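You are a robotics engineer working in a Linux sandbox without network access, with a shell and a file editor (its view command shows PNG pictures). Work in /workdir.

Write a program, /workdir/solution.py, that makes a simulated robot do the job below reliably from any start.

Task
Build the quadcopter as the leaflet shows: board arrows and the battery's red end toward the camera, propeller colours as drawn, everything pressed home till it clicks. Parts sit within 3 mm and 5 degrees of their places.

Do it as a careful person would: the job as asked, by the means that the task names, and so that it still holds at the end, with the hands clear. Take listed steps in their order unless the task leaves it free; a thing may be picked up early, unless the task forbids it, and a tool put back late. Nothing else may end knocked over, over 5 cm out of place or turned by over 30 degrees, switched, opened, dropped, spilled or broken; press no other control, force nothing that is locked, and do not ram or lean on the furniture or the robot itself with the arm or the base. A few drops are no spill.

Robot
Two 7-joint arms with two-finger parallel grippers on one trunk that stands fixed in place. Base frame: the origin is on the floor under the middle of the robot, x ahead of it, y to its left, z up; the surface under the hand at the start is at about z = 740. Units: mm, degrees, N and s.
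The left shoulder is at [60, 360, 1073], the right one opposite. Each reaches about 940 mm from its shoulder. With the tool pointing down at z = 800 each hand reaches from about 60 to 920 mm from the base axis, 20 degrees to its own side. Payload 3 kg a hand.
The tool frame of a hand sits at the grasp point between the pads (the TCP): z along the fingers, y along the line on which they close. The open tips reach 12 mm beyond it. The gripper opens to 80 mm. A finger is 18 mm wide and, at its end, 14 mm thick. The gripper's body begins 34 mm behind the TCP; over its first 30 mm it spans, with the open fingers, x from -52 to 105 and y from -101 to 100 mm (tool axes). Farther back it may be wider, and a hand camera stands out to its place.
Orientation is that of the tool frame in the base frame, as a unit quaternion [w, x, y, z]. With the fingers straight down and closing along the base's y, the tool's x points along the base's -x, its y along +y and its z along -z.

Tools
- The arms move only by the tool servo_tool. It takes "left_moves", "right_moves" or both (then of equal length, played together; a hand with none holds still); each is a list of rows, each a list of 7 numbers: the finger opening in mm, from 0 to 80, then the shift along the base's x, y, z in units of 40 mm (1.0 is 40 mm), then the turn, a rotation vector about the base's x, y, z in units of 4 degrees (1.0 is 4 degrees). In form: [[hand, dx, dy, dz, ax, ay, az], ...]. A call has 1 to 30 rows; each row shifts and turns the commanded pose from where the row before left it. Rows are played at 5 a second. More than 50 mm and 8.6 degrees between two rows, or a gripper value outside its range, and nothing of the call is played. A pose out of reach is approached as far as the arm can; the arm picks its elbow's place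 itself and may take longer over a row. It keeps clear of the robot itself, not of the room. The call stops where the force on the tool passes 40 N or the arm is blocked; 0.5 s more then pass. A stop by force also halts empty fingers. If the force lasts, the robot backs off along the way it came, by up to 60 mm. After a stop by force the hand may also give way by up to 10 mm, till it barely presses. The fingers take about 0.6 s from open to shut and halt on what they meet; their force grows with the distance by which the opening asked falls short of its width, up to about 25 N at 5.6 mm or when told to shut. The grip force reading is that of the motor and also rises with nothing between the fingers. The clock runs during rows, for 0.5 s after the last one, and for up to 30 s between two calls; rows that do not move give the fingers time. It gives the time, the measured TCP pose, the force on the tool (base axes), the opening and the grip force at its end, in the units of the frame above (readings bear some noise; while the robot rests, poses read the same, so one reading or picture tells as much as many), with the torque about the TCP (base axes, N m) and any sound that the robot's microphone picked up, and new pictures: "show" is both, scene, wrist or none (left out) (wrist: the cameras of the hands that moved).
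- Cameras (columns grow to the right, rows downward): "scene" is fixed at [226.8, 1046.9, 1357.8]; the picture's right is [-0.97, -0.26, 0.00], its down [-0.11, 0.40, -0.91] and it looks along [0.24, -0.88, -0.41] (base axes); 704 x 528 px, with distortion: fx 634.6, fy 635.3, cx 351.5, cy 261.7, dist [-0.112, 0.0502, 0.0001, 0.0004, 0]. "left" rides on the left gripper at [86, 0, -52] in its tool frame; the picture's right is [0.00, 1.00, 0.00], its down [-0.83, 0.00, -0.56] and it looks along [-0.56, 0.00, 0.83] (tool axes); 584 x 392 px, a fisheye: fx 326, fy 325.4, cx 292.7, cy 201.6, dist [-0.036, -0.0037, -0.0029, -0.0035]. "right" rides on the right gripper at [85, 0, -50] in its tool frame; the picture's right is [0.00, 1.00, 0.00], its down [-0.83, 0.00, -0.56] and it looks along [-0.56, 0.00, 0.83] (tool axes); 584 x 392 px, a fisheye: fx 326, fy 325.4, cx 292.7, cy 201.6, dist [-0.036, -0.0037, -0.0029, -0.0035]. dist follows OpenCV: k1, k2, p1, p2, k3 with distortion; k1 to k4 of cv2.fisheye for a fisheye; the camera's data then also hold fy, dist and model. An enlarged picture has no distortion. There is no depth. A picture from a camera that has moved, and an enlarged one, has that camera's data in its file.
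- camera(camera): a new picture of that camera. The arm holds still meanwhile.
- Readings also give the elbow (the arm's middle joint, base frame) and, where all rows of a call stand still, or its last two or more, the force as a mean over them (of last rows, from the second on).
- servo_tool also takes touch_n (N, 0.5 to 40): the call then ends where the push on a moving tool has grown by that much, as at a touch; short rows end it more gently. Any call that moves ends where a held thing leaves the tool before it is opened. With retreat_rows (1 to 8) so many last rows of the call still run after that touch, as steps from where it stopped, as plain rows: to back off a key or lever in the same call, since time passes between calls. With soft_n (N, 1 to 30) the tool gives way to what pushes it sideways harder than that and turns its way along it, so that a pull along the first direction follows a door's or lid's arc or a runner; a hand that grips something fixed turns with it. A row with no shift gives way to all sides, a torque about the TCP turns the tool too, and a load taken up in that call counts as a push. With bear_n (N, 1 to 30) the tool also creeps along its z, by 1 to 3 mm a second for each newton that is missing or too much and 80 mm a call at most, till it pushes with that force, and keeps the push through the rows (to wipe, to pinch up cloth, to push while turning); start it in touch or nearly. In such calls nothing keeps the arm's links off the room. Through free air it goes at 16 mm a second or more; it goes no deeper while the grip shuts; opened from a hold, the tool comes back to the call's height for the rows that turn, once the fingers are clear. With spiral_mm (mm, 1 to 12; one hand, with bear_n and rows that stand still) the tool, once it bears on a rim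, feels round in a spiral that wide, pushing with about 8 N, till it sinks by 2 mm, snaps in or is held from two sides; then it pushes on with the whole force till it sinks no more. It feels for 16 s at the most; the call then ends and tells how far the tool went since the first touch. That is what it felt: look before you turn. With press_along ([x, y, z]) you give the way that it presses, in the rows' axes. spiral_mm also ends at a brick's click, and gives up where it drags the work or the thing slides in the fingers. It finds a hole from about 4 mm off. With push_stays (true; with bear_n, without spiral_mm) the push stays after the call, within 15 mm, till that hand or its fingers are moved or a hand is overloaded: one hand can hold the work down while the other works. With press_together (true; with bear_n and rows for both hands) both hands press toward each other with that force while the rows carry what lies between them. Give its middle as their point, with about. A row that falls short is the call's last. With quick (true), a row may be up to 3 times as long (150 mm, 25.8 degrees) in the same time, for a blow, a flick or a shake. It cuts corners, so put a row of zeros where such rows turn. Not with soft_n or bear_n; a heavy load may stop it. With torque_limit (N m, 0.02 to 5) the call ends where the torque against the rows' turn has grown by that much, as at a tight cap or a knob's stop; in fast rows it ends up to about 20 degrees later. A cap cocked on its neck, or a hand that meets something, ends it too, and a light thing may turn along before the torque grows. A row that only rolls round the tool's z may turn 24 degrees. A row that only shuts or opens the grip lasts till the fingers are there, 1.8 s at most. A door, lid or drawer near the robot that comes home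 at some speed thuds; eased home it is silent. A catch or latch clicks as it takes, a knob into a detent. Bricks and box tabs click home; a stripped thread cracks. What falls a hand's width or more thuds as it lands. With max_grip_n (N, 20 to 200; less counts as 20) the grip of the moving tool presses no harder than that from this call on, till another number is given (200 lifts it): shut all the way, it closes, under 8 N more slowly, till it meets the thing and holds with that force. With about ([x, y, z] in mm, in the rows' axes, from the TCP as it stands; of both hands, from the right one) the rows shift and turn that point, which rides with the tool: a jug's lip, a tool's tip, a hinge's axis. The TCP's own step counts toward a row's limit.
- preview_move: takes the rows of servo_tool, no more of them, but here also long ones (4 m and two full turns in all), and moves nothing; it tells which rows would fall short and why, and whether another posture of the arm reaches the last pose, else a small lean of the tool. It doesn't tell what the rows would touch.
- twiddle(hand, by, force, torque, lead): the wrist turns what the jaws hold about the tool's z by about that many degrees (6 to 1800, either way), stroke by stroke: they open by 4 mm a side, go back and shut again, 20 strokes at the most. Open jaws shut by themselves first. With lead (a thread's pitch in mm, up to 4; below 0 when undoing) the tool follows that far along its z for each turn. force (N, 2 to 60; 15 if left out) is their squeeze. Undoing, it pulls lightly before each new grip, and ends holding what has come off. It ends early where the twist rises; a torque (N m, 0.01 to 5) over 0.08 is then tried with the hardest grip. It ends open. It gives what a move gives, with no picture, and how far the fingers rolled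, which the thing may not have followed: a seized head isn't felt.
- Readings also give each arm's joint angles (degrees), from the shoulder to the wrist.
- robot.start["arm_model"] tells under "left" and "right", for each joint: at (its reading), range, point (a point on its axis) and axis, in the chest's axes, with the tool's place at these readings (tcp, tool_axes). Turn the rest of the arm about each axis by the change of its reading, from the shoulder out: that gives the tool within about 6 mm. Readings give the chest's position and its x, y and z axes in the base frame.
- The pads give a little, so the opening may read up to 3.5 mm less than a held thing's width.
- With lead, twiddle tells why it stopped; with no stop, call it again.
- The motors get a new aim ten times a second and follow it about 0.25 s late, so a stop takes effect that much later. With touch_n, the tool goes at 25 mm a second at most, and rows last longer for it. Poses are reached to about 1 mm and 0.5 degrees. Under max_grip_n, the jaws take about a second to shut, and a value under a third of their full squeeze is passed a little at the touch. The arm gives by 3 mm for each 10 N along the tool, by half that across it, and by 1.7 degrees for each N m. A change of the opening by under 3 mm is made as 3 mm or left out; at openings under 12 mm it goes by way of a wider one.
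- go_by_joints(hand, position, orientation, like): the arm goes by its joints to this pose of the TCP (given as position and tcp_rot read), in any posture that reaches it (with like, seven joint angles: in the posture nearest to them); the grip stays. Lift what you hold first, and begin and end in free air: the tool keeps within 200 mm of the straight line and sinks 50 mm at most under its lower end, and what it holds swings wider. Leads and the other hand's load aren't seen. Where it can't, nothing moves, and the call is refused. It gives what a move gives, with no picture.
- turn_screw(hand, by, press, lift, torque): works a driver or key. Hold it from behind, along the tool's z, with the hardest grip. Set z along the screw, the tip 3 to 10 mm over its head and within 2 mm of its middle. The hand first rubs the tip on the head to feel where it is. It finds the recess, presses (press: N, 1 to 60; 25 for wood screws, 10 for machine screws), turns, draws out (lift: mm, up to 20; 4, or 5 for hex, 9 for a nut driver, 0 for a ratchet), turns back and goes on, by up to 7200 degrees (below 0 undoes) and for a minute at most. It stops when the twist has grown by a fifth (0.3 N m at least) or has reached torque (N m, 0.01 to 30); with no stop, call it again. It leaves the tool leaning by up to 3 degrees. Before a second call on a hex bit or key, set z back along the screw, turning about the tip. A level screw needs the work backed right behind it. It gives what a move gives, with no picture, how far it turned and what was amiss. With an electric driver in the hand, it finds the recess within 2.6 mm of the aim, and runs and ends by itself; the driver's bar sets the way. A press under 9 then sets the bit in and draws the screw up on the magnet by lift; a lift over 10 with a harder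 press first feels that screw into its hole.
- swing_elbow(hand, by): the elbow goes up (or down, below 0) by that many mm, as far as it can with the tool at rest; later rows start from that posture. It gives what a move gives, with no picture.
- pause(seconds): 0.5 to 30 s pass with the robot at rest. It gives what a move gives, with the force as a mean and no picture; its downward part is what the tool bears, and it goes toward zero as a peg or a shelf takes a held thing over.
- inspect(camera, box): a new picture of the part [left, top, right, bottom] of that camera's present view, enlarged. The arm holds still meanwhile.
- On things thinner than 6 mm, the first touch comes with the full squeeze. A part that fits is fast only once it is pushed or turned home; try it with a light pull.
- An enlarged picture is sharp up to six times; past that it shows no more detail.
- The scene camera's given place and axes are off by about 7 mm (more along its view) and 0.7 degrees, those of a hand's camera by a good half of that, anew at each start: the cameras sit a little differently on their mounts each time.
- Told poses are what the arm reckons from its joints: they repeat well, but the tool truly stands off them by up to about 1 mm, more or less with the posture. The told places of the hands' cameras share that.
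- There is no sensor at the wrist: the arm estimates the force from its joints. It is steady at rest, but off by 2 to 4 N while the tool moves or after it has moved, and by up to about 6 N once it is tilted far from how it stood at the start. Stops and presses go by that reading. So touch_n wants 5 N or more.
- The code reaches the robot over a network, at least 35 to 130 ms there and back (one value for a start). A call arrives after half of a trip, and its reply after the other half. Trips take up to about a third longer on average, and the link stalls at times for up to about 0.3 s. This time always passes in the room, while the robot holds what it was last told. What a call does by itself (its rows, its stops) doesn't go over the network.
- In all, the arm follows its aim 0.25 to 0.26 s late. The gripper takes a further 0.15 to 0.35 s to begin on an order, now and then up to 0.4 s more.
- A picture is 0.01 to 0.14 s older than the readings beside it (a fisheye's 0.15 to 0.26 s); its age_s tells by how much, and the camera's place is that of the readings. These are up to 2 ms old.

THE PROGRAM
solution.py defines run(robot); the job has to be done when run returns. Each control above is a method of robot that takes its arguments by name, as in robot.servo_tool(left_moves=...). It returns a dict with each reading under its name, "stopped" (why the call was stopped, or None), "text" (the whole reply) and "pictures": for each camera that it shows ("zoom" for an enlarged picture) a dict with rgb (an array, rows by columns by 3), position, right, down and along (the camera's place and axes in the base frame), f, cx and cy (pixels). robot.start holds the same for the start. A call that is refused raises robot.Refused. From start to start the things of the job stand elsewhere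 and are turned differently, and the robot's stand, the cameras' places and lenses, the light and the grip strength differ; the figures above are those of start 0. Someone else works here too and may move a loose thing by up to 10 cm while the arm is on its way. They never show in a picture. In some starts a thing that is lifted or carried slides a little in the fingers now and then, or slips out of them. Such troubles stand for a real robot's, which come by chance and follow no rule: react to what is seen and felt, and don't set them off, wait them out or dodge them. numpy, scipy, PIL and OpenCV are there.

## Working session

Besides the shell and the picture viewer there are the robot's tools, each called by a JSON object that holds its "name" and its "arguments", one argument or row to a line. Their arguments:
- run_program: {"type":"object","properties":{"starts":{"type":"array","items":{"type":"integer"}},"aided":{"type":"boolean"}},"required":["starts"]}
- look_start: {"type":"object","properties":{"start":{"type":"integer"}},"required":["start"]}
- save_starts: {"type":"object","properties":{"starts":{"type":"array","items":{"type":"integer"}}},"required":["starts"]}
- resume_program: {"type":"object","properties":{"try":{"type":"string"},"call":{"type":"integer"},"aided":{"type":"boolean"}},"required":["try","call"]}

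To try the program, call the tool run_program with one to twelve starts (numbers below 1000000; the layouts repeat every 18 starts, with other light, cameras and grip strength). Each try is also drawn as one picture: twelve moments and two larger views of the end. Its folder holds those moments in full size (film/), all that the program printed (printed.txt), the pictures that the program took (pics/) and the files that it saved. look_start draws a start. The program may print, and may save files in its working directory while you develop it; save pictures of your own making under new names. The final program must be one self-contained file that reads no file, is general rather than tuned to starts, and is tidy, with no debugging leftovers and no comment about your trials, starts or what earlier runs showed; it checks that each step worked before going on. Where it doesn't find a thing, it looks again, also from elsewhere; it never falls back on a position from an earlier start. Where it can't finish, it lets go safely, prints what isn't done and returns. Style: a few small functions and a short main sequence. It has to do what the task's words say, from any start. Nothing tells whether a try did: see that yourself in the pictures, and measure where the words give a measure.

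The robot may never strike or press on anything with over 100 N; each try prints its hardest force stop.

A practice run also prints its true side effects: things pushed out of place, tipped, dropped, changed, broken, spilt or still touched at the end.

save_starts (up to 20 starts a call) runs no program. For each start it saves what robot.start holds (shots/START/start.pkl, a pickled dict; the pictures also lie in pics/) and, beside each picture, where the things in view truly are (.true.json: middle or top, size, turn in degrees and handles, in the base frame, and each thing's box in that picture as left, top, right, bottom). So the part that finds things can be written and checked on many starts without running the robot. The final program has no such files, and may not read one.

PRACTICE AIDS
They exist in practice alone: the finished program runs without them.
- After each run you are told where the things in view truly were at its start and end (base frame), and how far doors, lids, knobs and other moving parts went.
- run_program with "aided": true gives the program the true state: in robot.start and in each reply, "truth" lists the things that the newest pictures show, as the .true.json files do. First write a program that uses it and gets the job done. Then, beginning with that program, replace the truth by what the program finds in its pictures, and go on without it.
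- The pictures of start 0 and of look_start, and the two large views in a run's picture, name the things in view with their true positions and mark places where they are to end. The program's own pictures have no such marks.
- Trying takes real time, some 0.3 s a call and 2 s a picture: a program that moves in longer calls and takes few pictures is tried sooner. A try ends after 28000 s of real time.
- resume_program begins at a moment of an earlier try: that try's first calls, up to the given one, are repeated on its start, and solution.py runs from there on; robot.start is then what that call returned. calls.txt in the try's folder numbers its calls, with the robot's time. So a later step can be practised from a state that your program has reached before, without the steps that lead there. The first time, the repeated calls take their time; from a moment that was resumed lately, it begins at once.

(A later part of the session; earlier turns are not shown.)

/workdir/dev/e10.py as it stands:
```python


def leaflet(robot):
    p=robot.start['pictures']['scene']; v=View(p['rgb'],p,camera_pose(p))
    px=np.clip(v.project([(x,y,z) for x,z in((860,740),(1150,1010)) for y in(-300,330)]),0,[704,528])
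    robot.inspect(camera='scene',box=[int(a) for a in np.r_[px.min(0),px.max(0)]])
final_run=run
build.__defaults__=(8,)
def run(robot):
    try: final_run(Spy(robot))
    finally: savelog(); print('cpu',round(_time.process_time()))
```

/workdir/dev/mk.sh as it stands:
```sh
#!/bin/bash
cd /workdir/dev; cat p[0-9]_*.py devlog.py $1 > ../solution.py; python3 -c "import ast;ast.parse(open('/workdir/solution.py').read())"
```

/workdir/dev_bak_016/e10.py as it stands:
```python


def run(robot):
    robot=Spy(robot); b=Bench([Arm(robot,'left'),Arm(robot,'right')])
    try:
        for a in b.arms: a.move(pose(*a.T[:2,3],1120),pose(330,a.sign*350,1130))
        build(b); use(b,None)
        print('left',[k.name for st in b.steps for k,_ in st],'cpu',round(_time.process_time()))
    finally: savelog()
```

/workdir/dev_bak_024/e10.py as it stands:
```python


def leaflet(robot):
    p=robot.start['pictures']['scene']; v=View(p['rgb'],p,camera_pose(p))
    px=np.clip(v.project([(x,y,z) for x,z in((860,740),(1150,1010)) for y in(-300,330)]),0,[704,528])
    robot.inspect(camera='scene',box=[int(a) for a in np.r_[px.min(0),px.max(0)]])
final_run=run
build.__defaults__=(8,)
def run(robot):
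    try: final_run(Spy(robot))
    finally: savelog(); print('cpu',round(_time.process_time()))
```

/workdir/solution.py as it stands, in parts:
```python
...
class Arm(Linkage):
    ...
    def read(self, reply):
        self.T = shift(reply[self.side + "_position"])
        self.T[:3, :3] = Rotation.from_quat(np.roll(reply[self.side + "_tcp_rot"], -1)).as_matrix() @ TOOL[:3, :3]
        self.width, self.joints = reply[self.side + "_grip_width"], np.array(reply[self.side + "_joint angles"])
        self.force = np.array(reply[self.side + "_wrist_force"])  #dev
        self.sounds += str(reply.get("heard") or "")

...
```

```bash
cd /workdir/dev; cat p6_plan.py p8_main.py devlog.py
```

```text
# ---------------------------------------------------------------- planning grasps and ways

TILTS = (0, 12, -12, 21, -21, 27, -27, 33, 40)


class Grasp:
    """An arm's hold on a piece: the hand's pose in the piece's own frame (G), and the width between the pads."""

    def __init__(self, arm, piece, G, width):
        self.arm, self.piece, self.G, self.width = arm, piece, G, width

    def cost(self, relief, T):
        return relief.cost(self.arm, T @ self.G, self.width)

    def load(self):
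        """The piece's corners in the hand's frame."""
        return apply(inv(self.G), self.piece.kind.shape.points)


def grasps(arms, piece, holds, skew=0, lift=0):
    """The ways to take a piece by these holds, the upright ones first.  With a skew the fingers close at a slant,
    and with a lift they take it higher up."""
    for tilt, (point, line, width, tip), side in itertools.product(TILTS, holds, (1, -1)):
        line, drop = side * piece.T[:3, :3] @ line, 9 * np.abs(pose(pitch=tilt)[2, :3]).sum()
        span = (width + 18 * np.sin(np.radians(abs(skew)))) / np.cos(np.radians(skew))
        if abs(line[2]) < 0.7 and span < 74:
            hold = pose(*apply(piece.T, point), heading(line) - 90, roll=np.degrees(np.arcsin(line[2])))
            near = apply(inv(hold) @ piece.T, piece.kind.shape.points)
            heights = near[np.linalg.norm(near[:, :2], axis=1) < width / 2 + 20, 2]
            rise = max(0, heights.min() + tip + drop, heights.max() - 28) + lift
            if not lift or rise - drop < min(heights.max() - 3.5, width / 6):
                hand = hold @ pose(z=rise, yaw=skew, pitch=tilt) @ pose(z=3)
                yield from (Grasp(arm, piece, inv(piece.T) @ hand, span) for arm in arms)


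def cheapest(options, count):
    """The first few of some (cost, ...) tuples, without those that can't be done."""
    return sorted((option for option in options if option[0] < np.inf), key=lambda option: option[0])[:count]


def any_grasps(bench, relief, piece):
    """(cost, grasp) pairs for just moving a piece; in a tight place, poorer ones."""
    for skew, lift in [(0, 0), (0, 3), (12, 0), (0, 7), (24, 0), (12, 3), (34, 0), (0, 12), (24, 3), (24, 7), (34, 7)]:
        options = cheapest(((grasp.cost(relief, piece.T) + extra, grasp) for side in {skew, -skew}
                            for holds, extra in ((piece.kind.holds, 0), (piece.kind.spare, 25))
                            for grasp in grasps(bench.arms, piece, holds, side, lift)), 80)
        if options:
            break
    return options


def best_turn(bench, relief, grasp, seat):
    """The cost and the seat, turned the way that suits the hand best.  A propeller may point anywhere."""
    kind, options = grasp.piece.kind, [(np.inf, seat)]
    for turn in range(0, 360, 20) if kind in (ORANGE, BLUE) else kind.turns:
        T = bench.frame @ seat @ pose(yaw=turn)
        if kind not in (ORANGE, BLUE) or relief.clearance(apply(T, [(52, 0, 4), (-52, 0, 4)])) > 0:
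            options.append((grasp.cost(relief, T) + 30 * (turn not in kind.turns), seat @ pose(yaw=turn)))
    return min(options, key=lambda option: option[0])


def plan_direct(bench, piece, seat):
    """The cheapest (cost, grasp, seat) that brings a piece to its seat in one go."""
    relief, best = bench.relief(piece), (np.inf, None, None)
    for grasp in grasps(bench.arms, piece, piece.kind.holds):
        if lean_cost(piece.T @ grasp.G) < best[0] and grasp.cost(relief, piece.T) < best[0]:
            cost, turned = best_turn(bench, relief, grasp, seat)
            best = min(best, (cost + grasp.cost(relief, piece.T), grasp, turned), key=lambda option: option[0])
    return best


def free_spots(bench, relief, radius):
    """Bare places on the mat, those that both hands reach best first."""
    spots = sorted(itertools.product(range(380, 740, 30), range(-330, 340, 30)), key=lambda s: np.hypot(s[0] - 480, s[1]))
    disc = np.vstack([ring(r, TABLE + 1) for r in np.linspace(0, radius, 9)])
    return [spot for spot in spots if relief.clearance(disc + [*spot, 0], 6) > 0
            and np.mean(bench.mat[tuple(np.int32((disc[:, :2] + spot - CORNER).T / 2))]) > 0.9]


def laid_at(piece, spot, yaw):
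    """The piece's pose when it is moved to a spot on the table and turned."""
    middle, floor = apply(piece.T, piece.kind.shape.middle), apply(piece.T, piece.kind.shape.corners)[:, 2].min()
    return pose(*spot, TABLE, yaw) @ pose(*-middle[:2], -floor) @ piece.T


def plan_relay(bench, piece, seat):
    """The cheapest (cost, grasp, pose) that puts a piece down where it can then be taken for its seat."""
    relief, kind, best = bench.relief(piece), piece.kind, (np.inf, None, None)
    firsts = any_grasps(bench, relief, piece)[:10]
    seconds = cheapest(((best_turn(bench, relief, grasp, seat)[0], grasp) for grasp in grasps(bench.arms, piece, kind.holds)), 10)
    for count, spot in enumerate(free_spots(bench, relief, kind.shape.radius + 18) if firsts and seconds else []):
        for yaw in range(0, 360, 30):
            T = laid_at(piece, spot, yaw)
            onward = min(cost + grasp.cost(relief, T) for cost, grasp in seconds) + 20
            if onward < best[0]:
                best = min(best, *((onward + cost + grasp.cost(relief, T), grasp, T) for cost, grasp in firsts),
                           key=lambda option: option[0])
        if count > 3 and best[0] < np.inf:
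            break
    return best


def plan_righting(bench, piece):
    """The cheapest (cost, grasp, pose) that lets a tipped piece fall back into its usual way of lying, or else
    onto a side from which that can be done."""
    relief, kind, swings, plans = bench.relief(piece), piece.kind, [], []
    for cost, grasp in any_grasps(bench, relief, piece):
        load, fingers = grasp.load(), hand_points(grasp.width + PLAY)
        for hand in (pose(pitch=tilt) for tilt in range(-72, 91, 3)):
            lean, low = kind.lean(hand @ inv(grasp.G)), apply(hand, load)[:, 2].min()
            fall = max(0, low - apply(hand, fingers)[:, 2].min() + 4) if hand[2, 2] < 0.9 else 0
            outcome = 0.7 * lean if lean < kind.topple else 130 + abs(lean - 86)
            swings.append((0.3 * cost + 0.05 * lean_cost(hand) + outcome + 2 * fall, grasp, pose(z=TABLE + fall - low) @ hand))
    spots = [(spot, crowded) for crowded, margin in ((0, 45), (6, 30), (12, 12))
             for spot in free_spots(bench, relief, kind.shape.radius + margin)[:16:2]]
    for cost, grasp, hand in cheapest(swings, 8):
        for (spot, crowded), yaw in itertools.product(spots, range(0, 360, 30)):
            T = pose(*spot, 0, yaw) @ hand
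            rise = max(0, 0.5 - relief.clearance(apply(T, hand_points(grasp.width + PLAY)), 6))
            extra = relief.cost(grasp.arm, pose(z=rise) @ T, grasp.width) - lean_cost(T)
            plans.append((cost + crowded + rise + 0.5 * extra, grasp, pose(z=rise) @ T @ inv(grasp.G)))
    return min(plans + [(np.inf, None, None)], key=lambda plan: plan[0])


def plan_press(bench, kind, seat):
    """The cost, the arm and the hand's pose on the frame in which the finger tips stand on a fitted part."""
    relief, top, options = bench.relief(), apply(bench.frame @ seat, [0, 0, kind.top]), []
    for arm, tilt, yaw in itertools.product(bench.arms, TILTS[:5], range(0, 360, 15)):
        T = pose(*top, heading(bench.frame[:3, 0]) + yaw, tilt) @ pose(-5 * np.sign(tilt), 0, 12)
        detour = np.linalg.norm((T - arm.T)[:3, 3]) / 10 + np.linalg.norm(untwist(inv(T) @ arm.T)[3:]) * 15
        options.append((relief.cost(arm, pose(z=2) @ T, 12) + lean_cost(T) + detour, arm, inv(bench.frame) @ T))
    return min(options, key=lambda option: option[0])


def way_over(arm, relief, stops, riders, gap):
    """Poses in short steps through the stops, raised where need be to stay the gap over everything."""
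    path = stops[:1] + [T for a, b in zip(stops, stops[1:]) for T in arm.between(a, b, 11, 2.8)]
    clouds = [arm_points(arm, T, *riders) for T in path]
    room = np.array([max(relief.clearance(cloud, 6), relief.clearance(cloud) - 50) for cloud in clouds])
    room = np.minimum(room, [cloud[:, 2].min() - TABLE - 24 for cloud in clouds])
    level, index = np.array([T[2, 3] for T in path]), np.arange(len(path))
    apart = np.maximum(np.abs(index - index[:, None]) - 2, 0)
    heights = np.max(np.minimum(level + np.maximum(gap - room, 0), 1200) - 9 * apart, 1)
    return [shift([0, 0, max(0, high - low)]) @ T for T, high, low in zip(path, heights, level)]


def walk(arm, path, opening):
    """Follows a path in free air.  Where the elbow would stray too far it is swung back first, or else the
    arm feels its way."""
    for lead in (4, 3, 2, 1, 0):
        count = arm.safe_steps(arm.joints, path, arm.room)
        if count == len(path):
            return arm.play(path, opening)
        if not arm.play(path[:max(count - lead, 0)], opening):
            return False
        path = path[max(count - lead, 0):]
        series = max(arm.swings(arm.joints, arm.aim), key=lambda series: (
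            arm.safe_steps(series[-1], [arm.aim] + path, arm.room - 10), -abs(series[-1][2])))
        if arm.safe_steps(series[-1], [arm.aim] + path, arm.room) > arm.safe_steps(arm.joints, path, arm.room) + 1:
            trace("walk", arm.side, count, len(path), len(series), desc(arm.aim), arm.joints, series[-1])  #dev
            arm.swing(series)
    trace("UNSAFE", arm.side, arm.safe_steps(arm.joints, path, arm.room), arm.safe_steps(arm.joints, path, 999), len(path), desc(arm.aim), desc(path[-1]), arm.joints)  #dev
    cramped = arm.safe_steps(arm.joints, path, arm.room) < arm.safe_steps(arm.joints, path, np.inf)
    return arm.play(path, opening, **({"touch_n": 15} if cramped else {}))


def travel(arm, relief, goal, load=None, opening=None):
    """Brings the hand to a pose in free air, low with a load."""
    riders = [hand_points(max(arm.width, opening or 0))] + ([] if load is None else [load])
    gap, pace, ways = (25, 3, []) if load is None else (12, 2, [])
    for pull in (0, 0.3, 0.6):
        inner = [pose(*pull * ([440, 60 * arm.sign] - T[:2, 3])) @ T for T in (arm.aim, goal) if pull]
        path = way_over(arm, relief, [arm.aim, *inner, goal], riders, gap)
        ways.append((max(T[2, 3] for T in path) + 80 * pull - 20 * min(0, *map(arm.ease, path)), path))
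    path = min(ways, key=lambda way: way[0])[1]
    path = arm.between(arm.aim, path[0], 11 * pace) + path[pace::pace] + path[-1:] + arm.between(path[-1], goal, 11 * pace)
    if not walk(arm, path + [goal], opening):
        raise Astray("the hand was stopped on its way", arm.T[:3, 3])
    if 4 < np.linalg.norm((arm.T - goal)[:3, 3]) < 25:
        arm.move(goal, stride=10)
    if np.linalg.norm(untwist(inv(goal) @ arm.T) * [1, 1, 1, 60, 60, 60]) > 15:
        relief.flops.append((arm, goal))
        raise Astray("the hand does not get there", goal[:3, 3])


# ---------------------------------------------------------------- the job

def build(bench, patience=20):
    """Works through the leaflet, and looks again whenever something goes wrong."""
    near = None
    for _ in range(250):
        try:
            if bench.mat is None or bench.frame is None:
                bench.frame = None
                look_round(bench)
            elif near is not None:
                recover(bench, near)
            elif bench.unpressed:
                press_home(bench, *bench.unpressed)
            elif bench.seats():
                save_state(bench)  #dev
                advance(bench)
            near = None
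        except (Astray, bench.arms[0].robot.Refused) as trouble:
            print("Trouble:", trouble)
            near, patience = getattr(trouble, "near", np.array([550, 0])), patience - 1
            trace("TROUBLE", trouble, near)  #dev
            if patience < 0:
                return


def finish(bench):
    """Lays down what is still held, parks the hands and tells what is not done."""
    with suppress(Astray):
        free_hands(bench)
    for arm in bench.arms:
        with suppress(Astray):
            park(bench, arm)
    undone = [kind.name + " not fitted" for step in bench.steps for kind, _ in step]
    undone += [bench.unpressed[0].name + " not pressed home"] if bench.unpressed else []
    print("Not done: " + ", ".join(undone) if undone else "The quadcopter is built.")


def run(robot):
    bench = Bench([Arm(robot, "left"), Arm(robot, "right")])
    for arm in bench.arms:
        arm.move(pose(*arm.T[:2, 3], 1120), arm.rest)
    leaflet(robot)  #dev
    try:
        build(bench)
    finally:
        finish(bench)


# ---- development logging
import pickle as _pk, time as _time
np.set_printoptions(precision=2, suppress=True, linewidth=170)
DEBUG=False; LOG=[]; SPY=[None]
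def desc(T): return np.r_[T[:3,3],Rotation.from_matrix(T[:3,:3]).as_euler('ZXY',degrees=True)[[0,2,1]]]
class Spy:
    def __init__(s,r): s._r=r; s.start=r.start; s.Refused=r.Refused; s.n=0; s.truth={}; s.clock=0; s.note(r.start); SPY[0]=s
    def note(s,rep):
        if rep.get('truth'): s.truth=rep['truth']
        s.clock=rep.get('clock',s.clock)
    def __getattr__(s,name):
        f=getattr(s._r,name)
        def g(**k):
            rep=f(**k); s.n+=1; s.note(rep)
            return rep
        return g
def trace(*a):
    if SPY[0] is None: return print(*a)
    with open('trace.txt','a') as f: print(f'[{SPY[0].n:3d} {SPY[0].clock:5.0f}s]',*a,file=f)
def tell(arm,reply,miss,limits):
    ref=getattr(arm,'ref',None)
    if reply['stopped'] or reply.get('heard') or 'bear_n' in limits or ref is not None or np.linalg.norm(miss[:3])>2:
        extra=[l for l in reply['text'].split('\n') if not l.startswith(('left','right','chest','clock','stops so far'))]
        trace('   ',arm.side[0],{k:v for k,v in limits.items() if k!='press_along'},'d',(arm.T-ref)[:3,3] if ref is not None else '', 'miss',miss[:3],'F',arm.force,'w',arm.width,extra)
def note(tag,view,support,T,start,arm,**k):
    if tag!='survey': trace('  ',tag,round(support,2),'' if T is None else desc(T) if start is T else desc(inv(start)@T))
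    LOG.append(dict(tag=tag,n=SPY[0].n,png=cv2.imencode('.jpg',view.rgb,[cv2.IMWRITE_JPEG_QUALITY,97])[1],lens={a:b for a,b in view.lens.items() if a!='rgb'},T=view.T,fit=T,start=start,support=support,hand=arm.T,width=arm.width,side=arm.side,**k))
def savelog(): _pk.dump(LOG,open('log.pkl','wb'))
def from_truth(bench,things):
    K={'green':GREEN,'purple':PURPLE,'black':CAMERA,'yellow':BATTERY,'red':CANOPY,'white':AERIAL,'orange':ORANGE,'blue':BLUE}
    for t in things:
        n=t['name']; x,y,z=t['centre']
        if 'frame' in n: bench.frame=pose(x,y,740,t['yaw'])@pose(4); continue
        k=MOTOR if n=='quadcopter motor' else K.get(n.split()[0])
        if k is None or 'peg' in n or 'leaflet' in n: continue
        T=pose(x,y,round(t['foot_top_z'][0]),t['yaw'])
        if k is CAMERA: T=T@pose(-5.5)
        if k is AERIAL: T=pose(x,y,747.2,t["yaw"]-97,85.3)@pose(z=-35.1)
        bench.loose.append(Piece(k,T))
def shot_truth(s):
    import json; T={}
    for c in ['scene','left','right']:
        for t in json.load(open(f'/workdir/shots/{s}/pics/000_{c}.true.json'))['things']: T[(t['name'],tuple(t['centre']))]=t
    return list(T.values())
MOST=4
def save_state(b):
    A=[{k:v for k,v in a.__dict__.items() if k!='robot'} for a in b.arms]
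    _pk.dump(dict(arms=A,frame=b.frame,fitted=[(k.name,S) for k,S in b.fitted],loose=[(p.kind.name,p.T,p.rests) for p in b.loose],mat=np.packbits(b.mat),ground=cv2.imencode('.png',np.uint16(b.ground))[1]),open(f'state_{SPY[0].n}.pkl','wb'))
def load_state(robot,path):
    d=_pk.load(open(path,'rb')); K={k.name:k for k in KINDS}; arms=[]
    for a in d['arms']: arm=Arm.__new__(Arm); arm.__dict__.update(a); arm.robot=robot; arm.rest=pose(430,380*arm.sign,1130); arms.append(arm)
    b=Bench(arms); b.frame=d['frame']; b.loose=[Piece(K[n],*r) for n,*r in d['loose']]; b.mat=np.unpackbits(d['mat'])[:550*850].reshape(550,850)>0; b.ground=np.float32(cv2.imdecode(d['ground'],-1))
    for n,S in d['fitted']:
        b.steps.sort(key=lambda st:not any(k.name==n for k,_ in st)); b.fit(K[n],S)
    b.steps.sort(key=lambda st:[i for i,s in enumerate(STEPS) if not st or any(k is st[0][0] for k,_ in s)][0])
    b.unpressed=None
    return b
```

```bash
cd /workdir/dev; cat p7_skills.py
```

```text
# ---------------------------------------------------------------- looking closely

def around(shape, T, margin):
    return np.vstack([apply(T, shape.corners) + step for step in margin * np.r_[np.eye(3), -np.eye(3)]])


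def see_frame(bench, arm, *blockers):
    """Measures the frame again."""
    view = arm.picture(around(bench.built, bench.frame, 8), blockers)
    slack = [3, 3, 0.7, 0.2, 0.2, 2]
    T, support = refine([view], bench.built, bench.frame, slack, (3, 2, 1.2, 0.7, 0.5))
    if support < 0.68:
        other = locate(view, bench.built, turned(bench.frame, FRAME.shape, range(-9, 10, 3)), 25, slack, detail=1.0)
        T, support = max((T, support), other, key=lambda fit: fit[1])
    note("frame", view, support, T, bench.frame, arm)  #dev
    if support < 0.56:
        raise Astray("the frame has moved", bench.frame[:3, 3])
    bench.frame = T


def see_piece(bench, arm, piece):
    """Measures a loose piece again."""
    view = arm.picture(around(piece.kind.shape, piece.T, 14), [(bench.built, bench.frame)])
    T, support = identify(view, piece.kind, apply(piece.T, piece.kind.patch[:3]), 13, piece.T, rests=piece.rests)
    note("piece " + piece.kind.name, view, support, T, piece.T, arm)  #dev
    if support < 0.6:
        raise Astray("the " + piece.kind.name + " has moved", piece.T[:3, 3])
    piece.T = T @ pose(yaw=heading(T[:3, :2].T @ piece.T[:3, 0])) if piece.kind is MOTOR else T


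def check_hold(grasp):
    if grasp.arm.width < 1.5:
        raise Astray("the " + grasp.piece.kind.name + " is not in the fingers", grasp.arm.T[:3, 3])


def see_load(grasp):
    """Measures how the piece sits in the fingers."""
    arm, shape = grasp.arm, grasp.piece.kind.shape
    check_hold(grasp)
    view = arm.picture(around(shape, arm.T @ inv(grasp.G), 8))
    start, slack, spans = arm.T @ inv(grasp.G), [2, 2, 2, 2, 2, 2], (2, 1.2, 0.7, 0.4, 0.25)
    T, support = refine([view], shape, start, slack, spans)
    if support < 0.72:
        yaws = range(-24, 25, 8) if grasp.piece.kind in (ORANGE, BLUE) else [0]
        guesses = [arm.T @ pose(0.56 * depth, 0, -0.83 * depth, pitch=pitch) @ inv(grasp.G) @ pose(yaw=yaw)
                   for depth in (-6, -3, 0, 3, 6) for pitch in range(-18, 19, 6) for yaw in yaws]
        other = refine([view], shape, locate(view, shape, guesses, 8, slack, False, 3.0)[0], slack, spans)
        T, support = max((T, support), other, key=lambda fit: fit[1])
    note("load " + grasp.piece.kind.name, view, support, T, start, arm)  #dev
    if support < 0.5:
        raise Astray("the " + grasp.piece.kind.name + " sits askew in the fingers", arm.T[:3, 3])
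    grasp.G = inv(T) @ arm.T


def see_seat(bench, arm, kind, seat):
    """How far a part stands off its seat (mm, with 0.4 for each degree of lean); infinite if it isn't seen there."""
    place = bench.frame @ seat
    view = arm.picture(around(kind.shape, place, 12), [(bench.built, bench.frame)])
    T, support = max((refine([view], kind.shape, pose(z=z) @ place, [1, 1, 2, 2, 2, 3], (1.5, 1, 0.7, 0.4))
                      for z in (0, 1.5, 3)), key=lambda fit: fit[1])
    note("seat " + kind.name, view, support, T, place, arm)  #dev
    if support < 0.66 or facing_right(view, kind, T) < -0.2:
        return np.inf
    return max(np.linalg.norm((T - place)[:3, 3]), 0.4 * angle(T[:3, 2], place[:3, 2]))


# ---------------------------------------------------------------- looking round

def park(bench, arm):
    if np.linalg.norm((arm.T - arm.rest)[:3, 3]) > 20:
        travel(arm, bench.relief(), arm.rest)


def use(bench, arm):
    """Gets the other arm out of the way."""
    for other in bench.arms:
        if other is not arm:
            park(bench, other)


def zoom_in(arm, kind, spot, shape):
    """An enlarged view of a spot, and the pose and support of a part that rests there."""
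    reach = 1.3 * kind.patch[3] + 6 + 20 * (kind is FRAME)
    size = np.linalg.norm(shape.corners - kind.patch[:3], axis=1).max() + reach / 2
    view = arm.picture(spot + np.r_[ring(size, -12), ring(size, 25)])
    T, support = identify(view, kind, spot, reach, shape=shape)
    note("spot " + kind.name, view, support, T, T, arm, spot=spot)  #dev
    return view, T, support


def circle(bench, arm, point, sides):
    """Brings the camera to face a point from these sides, (yaw, pitch) pairs, as far as it can; halts at each."""
    relief = bench.relief()
    for yaw, pitch in sides:
        poses = [arm.facing(point, heading(point - arm.shoulder) + arm.sign * yaw * share, pitch + lean, 250)
                 for share in (1, 0.7, 0.4) for lean in (0, 10, -10, -20, 20)]
        stand = next((T for T in poses if arm.ease(T) > 12 and relief.cost(arm, T, 69) < 100), None)
        if stand is not None:
            travel(arm, relief, stand)
            yield stand


def examine(bench, arm, kind, spot, view):
    """Looks at a doubtful spot from more sides, for a piece that may have tumbled."""
    bench.examined.append((kind, spot))
    size, views = kind.shape.radius + kind.patch[3] + 20, [view]
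    for _ in circle(bench, arm, spot, [(70, -5), (-85, -5)]):
        views.append(arm.picture(spot + np.r_[ring(size, -12), ring(size, 35)]))
    T, support = recognise(views, kind, spot) if len(views) > 1 else (None, 0)
    for view in views: note("odd " + kind.name, view, support, T, T, arm, spot=spot)  #dev
    if support > 0.68 and not bench.claimed(apply(T, kind.patch[:3]), kind.colour):
        bench.loose.append(Piece(kind, T, [pose(z=-TABLE) @ T]))


def scan(bench, arm):
    """Looks from where the arm stands for whatever is missing.  Gives the chart of that view."""
    view = arm.picture()
    note("survey", view, 0, None, None, arm)  #dev
    chart, doubts = Chart(view), []
    for spot in chart.spots(FRAME)[:3]:
        if bench.frame is None:
            _, T, support = zoom_in(arm, FRAME, spot, bench.built)
            bench.frame = T if support > 0.58 else None
    for kind in KINDS if bench.frame is not None and arm.calibrated else []:
        spots, enough = (spot for spot in chart.spots(kind) if not bench.claimed(spot, kind.colour)), len(doubts) + 3
        while bench.missing(kind) > 0 and len(doubts) < enough and (spot := next(spots, None)) is not None:
            view, T, support = zoom_in(arm, kind, spot, kind.shape)
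            if support > (0.68 if bench.mat is None else 0.78) and not bench.claimed(apply(T, kind.patch[:3]), kind.colour):
                bench.loose.append(Piece(kind, T))
            else:
                doubts.append((-support, kind, spot, view))
    for _, kind, spot, view in cheapest(doubts, 6) if bench.mat is not None else []:
        if bench.missing(kind) > 0 and not any(other is kind and np.linalg.norm(seen - spot) < 20 for other, seen in bench.examined):
            examine(bench, arm, kind, spot, view)
    return chart


def stands(bench, arm, offset=0):
    """Poses high over the arm's own half of the table."""
    x = (600 if bench.frame is None else bench.frame[0, 3]) - offset
    near, far = np.clip([x - 130, x + 40], 380, 680)
    return [pose(a, arm.sign * (b + offset) - 15, 1085, 0, pitch)
            for a, b, pitch in [(far, 40, 12), (near, 40, 25), (near, 290, 25), (far, 290, 12)]]


def survey(bench, arm, offset=0, done=lambda: False):
    """Scans from one stand after the other.  Gives the charts."""
    charts = []
    for stand in stands(bench, arm, offset):
        if not done():
            use(bench, arm)
            travel(arm, bench.relief(), stand, opening=80)
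            charts.append(scan(bench, arm))
    return charts


def seek(bench, done):
    """Surveys with one arm and the other, then from other stands, till done."""
    for offset, arm in itertools.product((0, 70), bench.arms):
        survey(bench, arm, offset, done)
        bench.examined = []
    return done()


def calibrate(bench, arm):
    """Finds how the camera really sits on the hand from four views of the frame."""
    middle, told, seen = apply(bench.frame, [0, 0, DECK]), [], []
    use(bench, arm)
    for _ in circle(bench, arm, middle, [(0, 15), (70, 0), (-10, -15), (-85, 0)]):
        view = arm.picture(around(FRAME.shape, bench.frame, 22))
        guesses = [shift(depth * unit(middle - view.eye)) @ T for depth in (0, -8, 8, -16, 16)
                   for T in turned(bench.frame, FRAME.shape, (0, -3, 3))]
        start = search([view], FRAME.shape, guesses, 28, 1.0)[0][1]
        T, support = refine([view], FRAME.shape, start, [15, 15, 15, 3, 3, 3], (4, 3, 2, 1.2, 0.7, 0.4))
        note("calib", view, support, T, bench.frame, arm)  #dev
        if support > 0.6:
            told.append(view.T @ inv(arm.correction))
            seen.append(inv(view.T) @ T)
    marks = np.array([(x, y, 22) for x, y in CUPS] + [(0, 0, 120)])
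    level = pose(*bench.frame[:2, 3], TABLE, heading(bench.frame[:3, 0]))

    def misfit(v):
        frame = level @ pose(*v[6:])
        return np.r_[np.ravel([apply(a @ twist(v[:6]) @ b, marks) - apply(frame, marks) for a, b in zip(told, seen)]),
                     2 * v[8], 0.05 * v[:3]]

    fit = least_squares(misfit, np.zeros(10), loss="soft_l1", f_scale=0.7, x_scale=[1, 1, 1, .005, .005, .005, 1, 1, 1, .5])
    trace("calibrated", arm.side, len(seen), fit.x * [1, 1, 1, 57.3, 57.3, 57.3, 1, 1, 1, 1], np.std(fit.fun))  #dev
    if len(seen) < 3 or np.std(fit.fun) > 0.8:
        raise Astray("the frame did not hold still", middle)
    arm.correction, arm.calibrated, bench.frame = twist(fit.x[:6]), True, level @ pose(*fit.x[6:])


def look_round(bench):
    """Finds the frame, sets the cameras right by it, and maps the pieces and their surroundings."""
    charts = []
    if not seek(bench, lambda: bench.frame is not None):
        raise Astray("the frame is nowhere to be seen", [550, 0])
    for arm in bench.arms:
        if not arm.calibrated:
            calibrate(bench, arm)
        charts += survey(bench, arm)
    bench.mat, bench.ground, wall = read_ground(charts)
    for arm in bench.arms:
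        arm.room = np.clip(min([y for y in arm.sign * wall if y > 0], default=700) - 130, 400, 560)
    seek(bench, lambda: not any(map(bench.missing, KINDS)))


# ---------------------------------------------------------------- handling

def take(bench, grasp):
    """Picks a piece up.  Tells False, and leaves it, if a close look shows that this grasp won't do."""
    arm, piece = grasp.arm, grasp.piece
    use(bench, arm)
    travel(arm, bench.relief(), pose(z=45) @ piece.T @ grasp.G, opening=grasp.width + PLAY)
    expected = piece.T @ grasp.G
    bench.loose.remove(piece)
    see_piece(bench, arm, piece)
    goal = piece.T @ grasp.G
    if np.linalg.norm(untwist(inv(goal) @ expected) * [1, 1, 2, 30, 30, 30]) > 6:
        bench.loose.append(piece)
        return False
    if arm.settle(pose(z=28) @ goal) and arm.move(pose(z=7) @ goal, stride=4, touch_n=9):
        arm.move(goal, stride=1.8, touch_n=9)
    if (arm.T - goal)[2, 3] > 2.5:
        bench.flops.append((arm, goal))
        raise Astray("something is in the way of the fingers", goal[:3, 3])
    arm.grip(0)
    grasp.G = inv(piece.T) @ arm.T
    bench.held = grasp
    arm.move(pose(z=18) @ arm.aim, stride=6)
    trace("   took", arm.width, grasp.width)  #dev
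    check_hold(grasp)
    return True


def carry(bench, grasp, goal):
    travel(grasp.arm, bench.relief(), goal, grasp.load())
    check_hold(grasp)


def release(bench, grasp):
    grasp.arm.grip(grasp.arm.width + 9)
    bench.held = None
    grasp.arm.move(pose(z=45) @ grasp.arm.aim, stride=12)


def set_down(bench, grasp, T):
    """Puts the held piece on the table."""
    carry(bench, grasp, pose(z=15) @ T @ grasp.G)
    with suppress(Astray):
        see_load(grasp)
    grasp.arm.move(pose(z=-2) @ T @ grasp.G, stride=2, touch_n=6)
    release(bench, grasp)


def line_up(bench, grasp, seat):
    """Brings the held piece to just over its seat.  Gives the hand's pose for the piece being home."""
    arm, kind = grasp.arm, grasp.piece.kind
    for height in (kind.entry + 6, kind.entry + 2):
        see_load(grasp)
        see_frame(bench, arm, (kind.shape, arm.T @ inv(grasp.G)))
        goal = bench.frame @ seat @ grasp.G
        arm.settle(pose(z=height) @ goal)
    return goal


def lower(bench, grasp, goal):
    """Lowers the held piece gently, and feels for the way in where it catches.  Tells whether it went in."""
    arm = grasp.arm
    arm.ref = goal  #dev
    arm.move(pose(z=-1) @ goal, stride=1.4, touch_n=6)
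    check_hold(grasp)
    for coax, height in ((arm.bear, 2), (arm.feel, 2.9)):
        if (arm.T - goal)[2, 3] > height and not bench.clicked():
            coax()
            check_hold(grasp)
    if (arm.T - goal)[2, 3] < 2.9 or bench.clicked():
        if np.linalg.norm((goal - arm.T)[:2, 3]) > 2:
            arm.move(pose(*(goal - arm.T)[:2, 3]) @ arm.aim, stride=1)
        return True
    arm.move(pose(z=grasp.piece.kind.entry + 8) @ arm.aim, stride=3)
    return False


def put_in(bench, grasp, seat):
    """Brings the held piece into its seat and lets it go."""
    arm, kind = grasp.arm, grasp.piece.kind
    carry(bench, grasp, pose(z=kind.entry + 20) @ bench.frame @ seat @ grasp.G)
    bench.tried = kind, seat
    for other in bench.arms:
        other.sounds = ""
    if not any(lower(bench, grasp, line_up(bench, grasp, seat)) for _ in range(3)):
        bench.flops.append((arm, arm.T))
        raise Astray("the " + kind.name + " does not go in", arm.T[:3, 3])
    see_frame(bench, arm, (kind.shape, arm.T @ inv(grasp.G)))
    if np.linalg.norm((bench.frame @ seat @ grasp.G - arm.T)[:2, 3]) > 4:
        raise Astray("the frame has moved", bench.frame[:3, 3])
    release(bench, grasp)
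    arm.ref = None  #dev
    see_frame(bench, arm, (kind.shape, bench.frame @ seat))
    if see_seat(bench, arm, kind, seat) > 4:
        arm.grip(0)
        bench.held = grasp      # it may have clung to a finger
        raise Astray("the " + kind.name + " is not in its seat", arm.T[:3, 3])
    bench.fit(kind, seat)


def press_home(bench, kind, seat):
    """Presses a seated part with the finger tips, harder and harder till it clicks, and checks that it is home."""
    cost, arm, place = plan_press(bench, kind, seat)
    trace("press", arm.side, round(cost), desc(bench.frame @ place))  #dev
    use(bench, arm)
    travel(arm, bench.relief(), pose(z=16) @ bench.frame @ place, opening=9)
    see_frame(bench, arm)
    goal = bench.frame @ place
    arm.settle(pose(z=10) @ goal)
    arm.ref = goal  #dev
    arm.move(pose(z=-1) @ goal, stride=2, touch_n=6)
    bench.flops.append((arm, goal))
    if (arm.T - goal)[2, 3] > 6:
        raise Astray("something is in the way of the fingers", goal[:3, 3])
    for force in (15, 23, 30) if kind is GREEN else (15, 23, 30, 35):
        if not bench.clicked():
            arm.press(force)
    arm.move(pose(z=1) @ arm.T, pose(z=45) @ arm.T, stride=8)
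    arm.ref = None  #dev
    see_frame(bench, arm)
    offset = see_seat(bench, arm, kind, seat)
    trace("result", kind.name, "clicked", bench.clicked(), round(offset, 1), 0)  #dev
    if offset > 2.5 or not (bench.clicked() or kind is GREEN):
        raise Astray("the " + kind.name + " has not clicked home", goal[:3, 3])
    bench.unpressed, bench.flops = None, []


def advance(bench):
    """Puts the easiest piece of the present step in, or where it can be taken for that."""
    plans = [(*plan_direct(bench, piece, seat), piece, seat) for kind, seat in bench.seats()
             for piece in bench.loose if piece.kind is kind]
    if not plans:
        raise Astray("the " + bench.seats()[0][0].name + " is nowhere to be seen", bench.frame[:3, 3])
    cost, grasp, turned_seat, piece, seat = min(plans, key=lambda plan: plan[0])
    tipped, detour = piece.kind.lean(piece.T) > 17, [np.inf]
    if cost > (150 if piece.kind is AERIAL else 60):
        detour = plan_righting(bench, piece) if tipped else plan_relay(bench, piece, seat)
    if detour[0] < cost:
        _, grasp, T = detour
        trace("== right" if tipped else "== relay", piece.kind.name, round(detour[0]), grasp.arm.side, desc(piece.T @ grasp.G), desc(T @ grasp.G), "lean", round(piece.kind.lean(piece.T)), round(piece.kind.lean(T)))  #dev
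        if take(bench, grasp):
            set_down(bench, grasp, T)
            look_again(bench, T[:2, 3]) if tipped else bench.loose.append(Piece(piece.kind, T))
    elif grasp is None:
        raise Astray("the " + piece.kind.name + " is out of reach", piece.T[:3, 3])
    else:
        trace("==", piece.kind.name, round(cost), grasp.arm.side, desc(piece.T @ grasp.G), desc(bench.frame @ turned_seat @ grasp.G))  #dev
        if take(bench, grasp):
            put_in(bench, grasp, turned_seat)


# ---------------------------------------------------------------- when something goes wrong

def free_hands(bench):
    """Lifts the hands clear, and lays a piece that is still held on a bare part of the mat."""
    grasp = bench.held
    for arm in bench.arms:
        if arm.T[2, 3] < TABLE + 120:
            arm.move(pose(z=35) @ arm.aim, stride=8)
    if grasp is not None and grasp.arm.width > 2.5:
        relief = bench.relief()
        grasp.width = grasp.arm.width + 1
        places = [laid_at(grasp.piece, spot, yaw) for spot in free_spots(bench, relief, grasp.piece.kind.shape.radius + 18)[:25]
                  for yaw in range(0, 360, 45)]
        set_down(bench, grasp, min(places, key=lambda T: grasp.cost(relief, T) + np.linalg.norm((T - grasp.arm.T)[:2, 3]) / 10))
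    bench.held = None
    return grasp.arm.T[:2, 3] if grasp else None


def look_again(bench, near):
    """Checks what lay near a place and finds what is missing, from close by first."""
    relief, spot = bench.relief(), np.r_[near, TABLE]
    options = [(arm, arm.facing(spot, heading(spot - arm.shoulder) + turn, pitch, 300))
               for arm in bench.arms for turn in (0, -40, 40) for pitch in (20, 8, -5)]
    arm, stand = min(options, key=lambda option: relief.cost(*option, 69) - option[1][0, 2] * 30
                     + np.linalg.norm((option[1] - option[0].T)[:3, 3]) / 10)
    use(bench, arm)
    travel(arm, relief, stand, opening=80)
    bench.examined = []
    for piece in [piece for piece in bench.loose if np.linalg.norm(piece.T[:2, 3] - near) < 110]:
        try:
            see_piece(bench, arm, piece)
        except Astray:
            bench.loose.remove(piece)
    try:
        if np.linalg.norm(bench.frame[:2, 3] - near) < 200:
            see_frame(bench, arm)
            if bench.tried and bench.missing(bench.tried[0]) > 0 and see_seat(bench, arm, *bench.tried) < 4:
                bench.fit(*bench.tried)
    except Astray:
        bench.frame = None
    scan(bench, arm)
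    if not seek(bench, lambda: bench.frame is not None and not any(map(bench.missing, KINDS))) and bench.frame is None:
        raise Astray("the frame is nowhere to be seen", near)


def recover(bench, near):
    laid = free_hands(bench)
    look_again(bench, near if laid is None else laid)
```

```bash
cd /workdir/dev; cat > mkfinal.sh <<'EOF'
#!/bin/bash
cd /workdir/dev; cat p[0-9]_*.py | grep -v '#dev$' > ../solution.py; python3 -c "import ast;ast.parse(open('/workdir/solution.py').read())"; wc -l ../solution.py
EOF
chmod +x mkfinal.sh; ./mk.sh e10.py; cat odd.sh; ./odd.sh 025 518 900 | cut -c1-170 | head -70; ls /workdir/runs/025_start3 | head -50
```

```text
#!/bin/bash
# the recoveries of a run
grep -E "==|TROUBLE|odd|result|UNSAFE|thud|40 N|blocked|refused|piece |load |took" /workdir/runs/$1*/trace.txt | awk -F'[][ ]+' -v a=${2:-0} -v b=${3:-99999} '$2>=a && $2<=b' | sed -E 's/([0-9][0-9]|[ [-][1-9])\.[0-9]*([] ])/\1\2/g; s/  +/ /g; s/\[ /[/g; s/-0([] ])/0\1/g; s/ [0-9]+s\]/]/' | uniq | cut -c1-150
[518] piece motor 0.84 [0.51 -1 0.09 14 0.01 -0.01]
[525] odd battery 0.9 [741 147 760 29 -179 -0.17]
[525] == right battery 172 left [741 148 757 -60 -21 -0.98] [530 60 759 -120 48 0. ] lean 179 111
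[527] piece battery 0.83 [-0.24 0.27 -0.03 0.43 -0.14 -0.03]
[534] took 69 70.0
[536] load battery 0.97 [-0.39 0.84 -0.66 -0.85 -1 -0.03]
[541] piece motor 0.83 [0.34 0.08 -0.09 9 -0. -0.01]
[547] odd battery 0.95 [535 67 753 -40 169 -89]
[547] == right battery 42 left [529 56 758 -120 33 0.08] [410 120 758 -90 -27 0. ] lean 90 30
[549] piece battery 0.85 [-0.21 0.28 -0.17 -0.01 0.04 0.11]
[554] took 69 70.0
[562] load battery 0.96 [0.73 1 0.67 0.17 -0.21 1]
[568] == battery 6 right [410 116 759 -179 0. 0.01] [611 -131 775 -7 0.02 -0.07]
[571] piece battery 0.72 [0.72 -0.13 -0.16 0.07 0.05 0.01]
[578] took 25 26.0
[579] TROUBLE the hand was stopped on its way [461 53]
[582] piece motor 0.84 [-0.21 0.54 -0.06 9 -0.1 0.04]
[584] == battery 6 right [449 66 760 144 0. 0.02] [611 -131 775 172 -0.01 0.07]
[586] piece battery 0.82 [-0.32 -0.01 -0.29 -0.08 -0.01 0.01]
[591] took 25 26.0
[593] load battery 0.84 [0.25 0.94 0.13 0.1 0.26 -0. ]
[598] load battery 0.84 [0.17 0.09 0.05 0.01 0.03 0.26]
[616] r {} d [0.14 0.33 0.51] miss [0.21 0.03 -0.8 ] F [0.2 -1 1] w 9 ['stopped in row 2 (right hand): the force on the tool passed its limit at 40 N 
[620] result battery clicked False 0.4 0
[620] TROUBLE the battery has not clicked home [611 -131]
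[636] result battery clicked False 0.4 0
[636] TROUBLE the battery has not clicked home [611 -132 ]
[648] r {} d [0.15 -0.15 1] miss [0.12 -0.16 -0.8 ] F [0.3 -0.8 -0.2] w 9 ['stopped in row 2 (right hand): the force on the tool passed its limit at 4
[652] result battery clicked False inf 0
[652] TROUBLE the battery has not clicked home [611 -132]
[668] result battery clicked False 0.3 0
[668] TROUBLE the battery has not clicked home [610 -132]
[686] result battery clicked False 0.4 0
[686] TROUBLE the battery has not clicked home [610 -132 ]
[700] r {} d [0.84 0.02 0.03] miss [0.63 0.48 -0.71] F [-1 -1 3] w 10 ['stopped in row 2 (right hand): the force on the tool passed its limit at 40 N 
[704] result battery clicked False 0.2 0
[704] TROUBLE the battery has not clicked home [610 -132]
[716] r {} d [0.13 -0.02 0.3 ] miss [-0.05 0.13 -0.9 ] F [-1 1 0.6] w 9 ['stopped in row 2 (right hand): the force on the tool passed its limit at 40 
[720] result battery clicked False inf 0
[720] TROUBLE the battery has not clicked home [610 -132]
[732] r {} d [0.3 0.28 0.42] miss [0.34 0.29 -0.9 ] F [0. -0.8 0.8] w 9 ['stopped in row 2 (right hand): the force on the tool passed its limit at 40 
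[736] result battery clicked False inf 0
[736] TROUBLE the battery has not clicked home [609 -132]
[748] r {} d [-0.26 -0.62 0.66] miss [0.62 0.85 -0.99] F [0.4 -0.9 2] w 9 ['stopped in row 1 (right hand): the force on the tool passed its limit at 4
[752] result battery clicked False 0.3 0
[752] TROUBLE the battery has not clicked home [609 -132]
[770] result battery clicked False 0.6 0
[770] TROUBLE the battery has not clicked home [607 -130]
[788] result battery clicked False 0.9 0
[788] TROUBLE the battery has not clicked home [607 -133]
[807] result battery clicked False 0.2 0
[807] TROUBLE the battery has not clicked home [607 -133]
[823] result battery clicked False 1 0
[823] TROUBLE the battery has not clicked home [607 -132]
[841] result battery clicked False 0.4 0
[841] TROUBLE the battery has not clicked home [607 -133]
[853] l {} d [-0.33 0.23 0.94] miss [-0.32 0.06 -0.9 ] F [0.5 -0.8 1] w 9 ['stopped in row 2 (left hand): the force on the tool passed its limit at 40
[857] result battery clicked False inf 0
[857] TROUBLE the battery has not clicked home [606 -133]
[873] result battery clicked False 0.4 0
[873] TROUBLE the battery has not clicked home [607 -133]
[889] result battery clicked False 0.3 0
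[889] TROUBLE the battery has not clicked home [606 -133]
calls.txt
film
film.png
log.pkl
pics
printed.txt
solution.py
state_102.pkl
state_107.pkl
state_112.pkl
state_117.pkl
state_132.pkl
state_191.pkl
state_252.pkl
state_265.pkl
state_326.pkl
state_378.pkl
state_428.pkl
state_461.pkl
state_496.pkl
state_502.pkl
state_525.pkl
state_547.pkl
state_568.pkl
state_584.pkl
state_63.pkl
state_87.pkl
state_92.pkl
state_97.pkl
trace.txt
```

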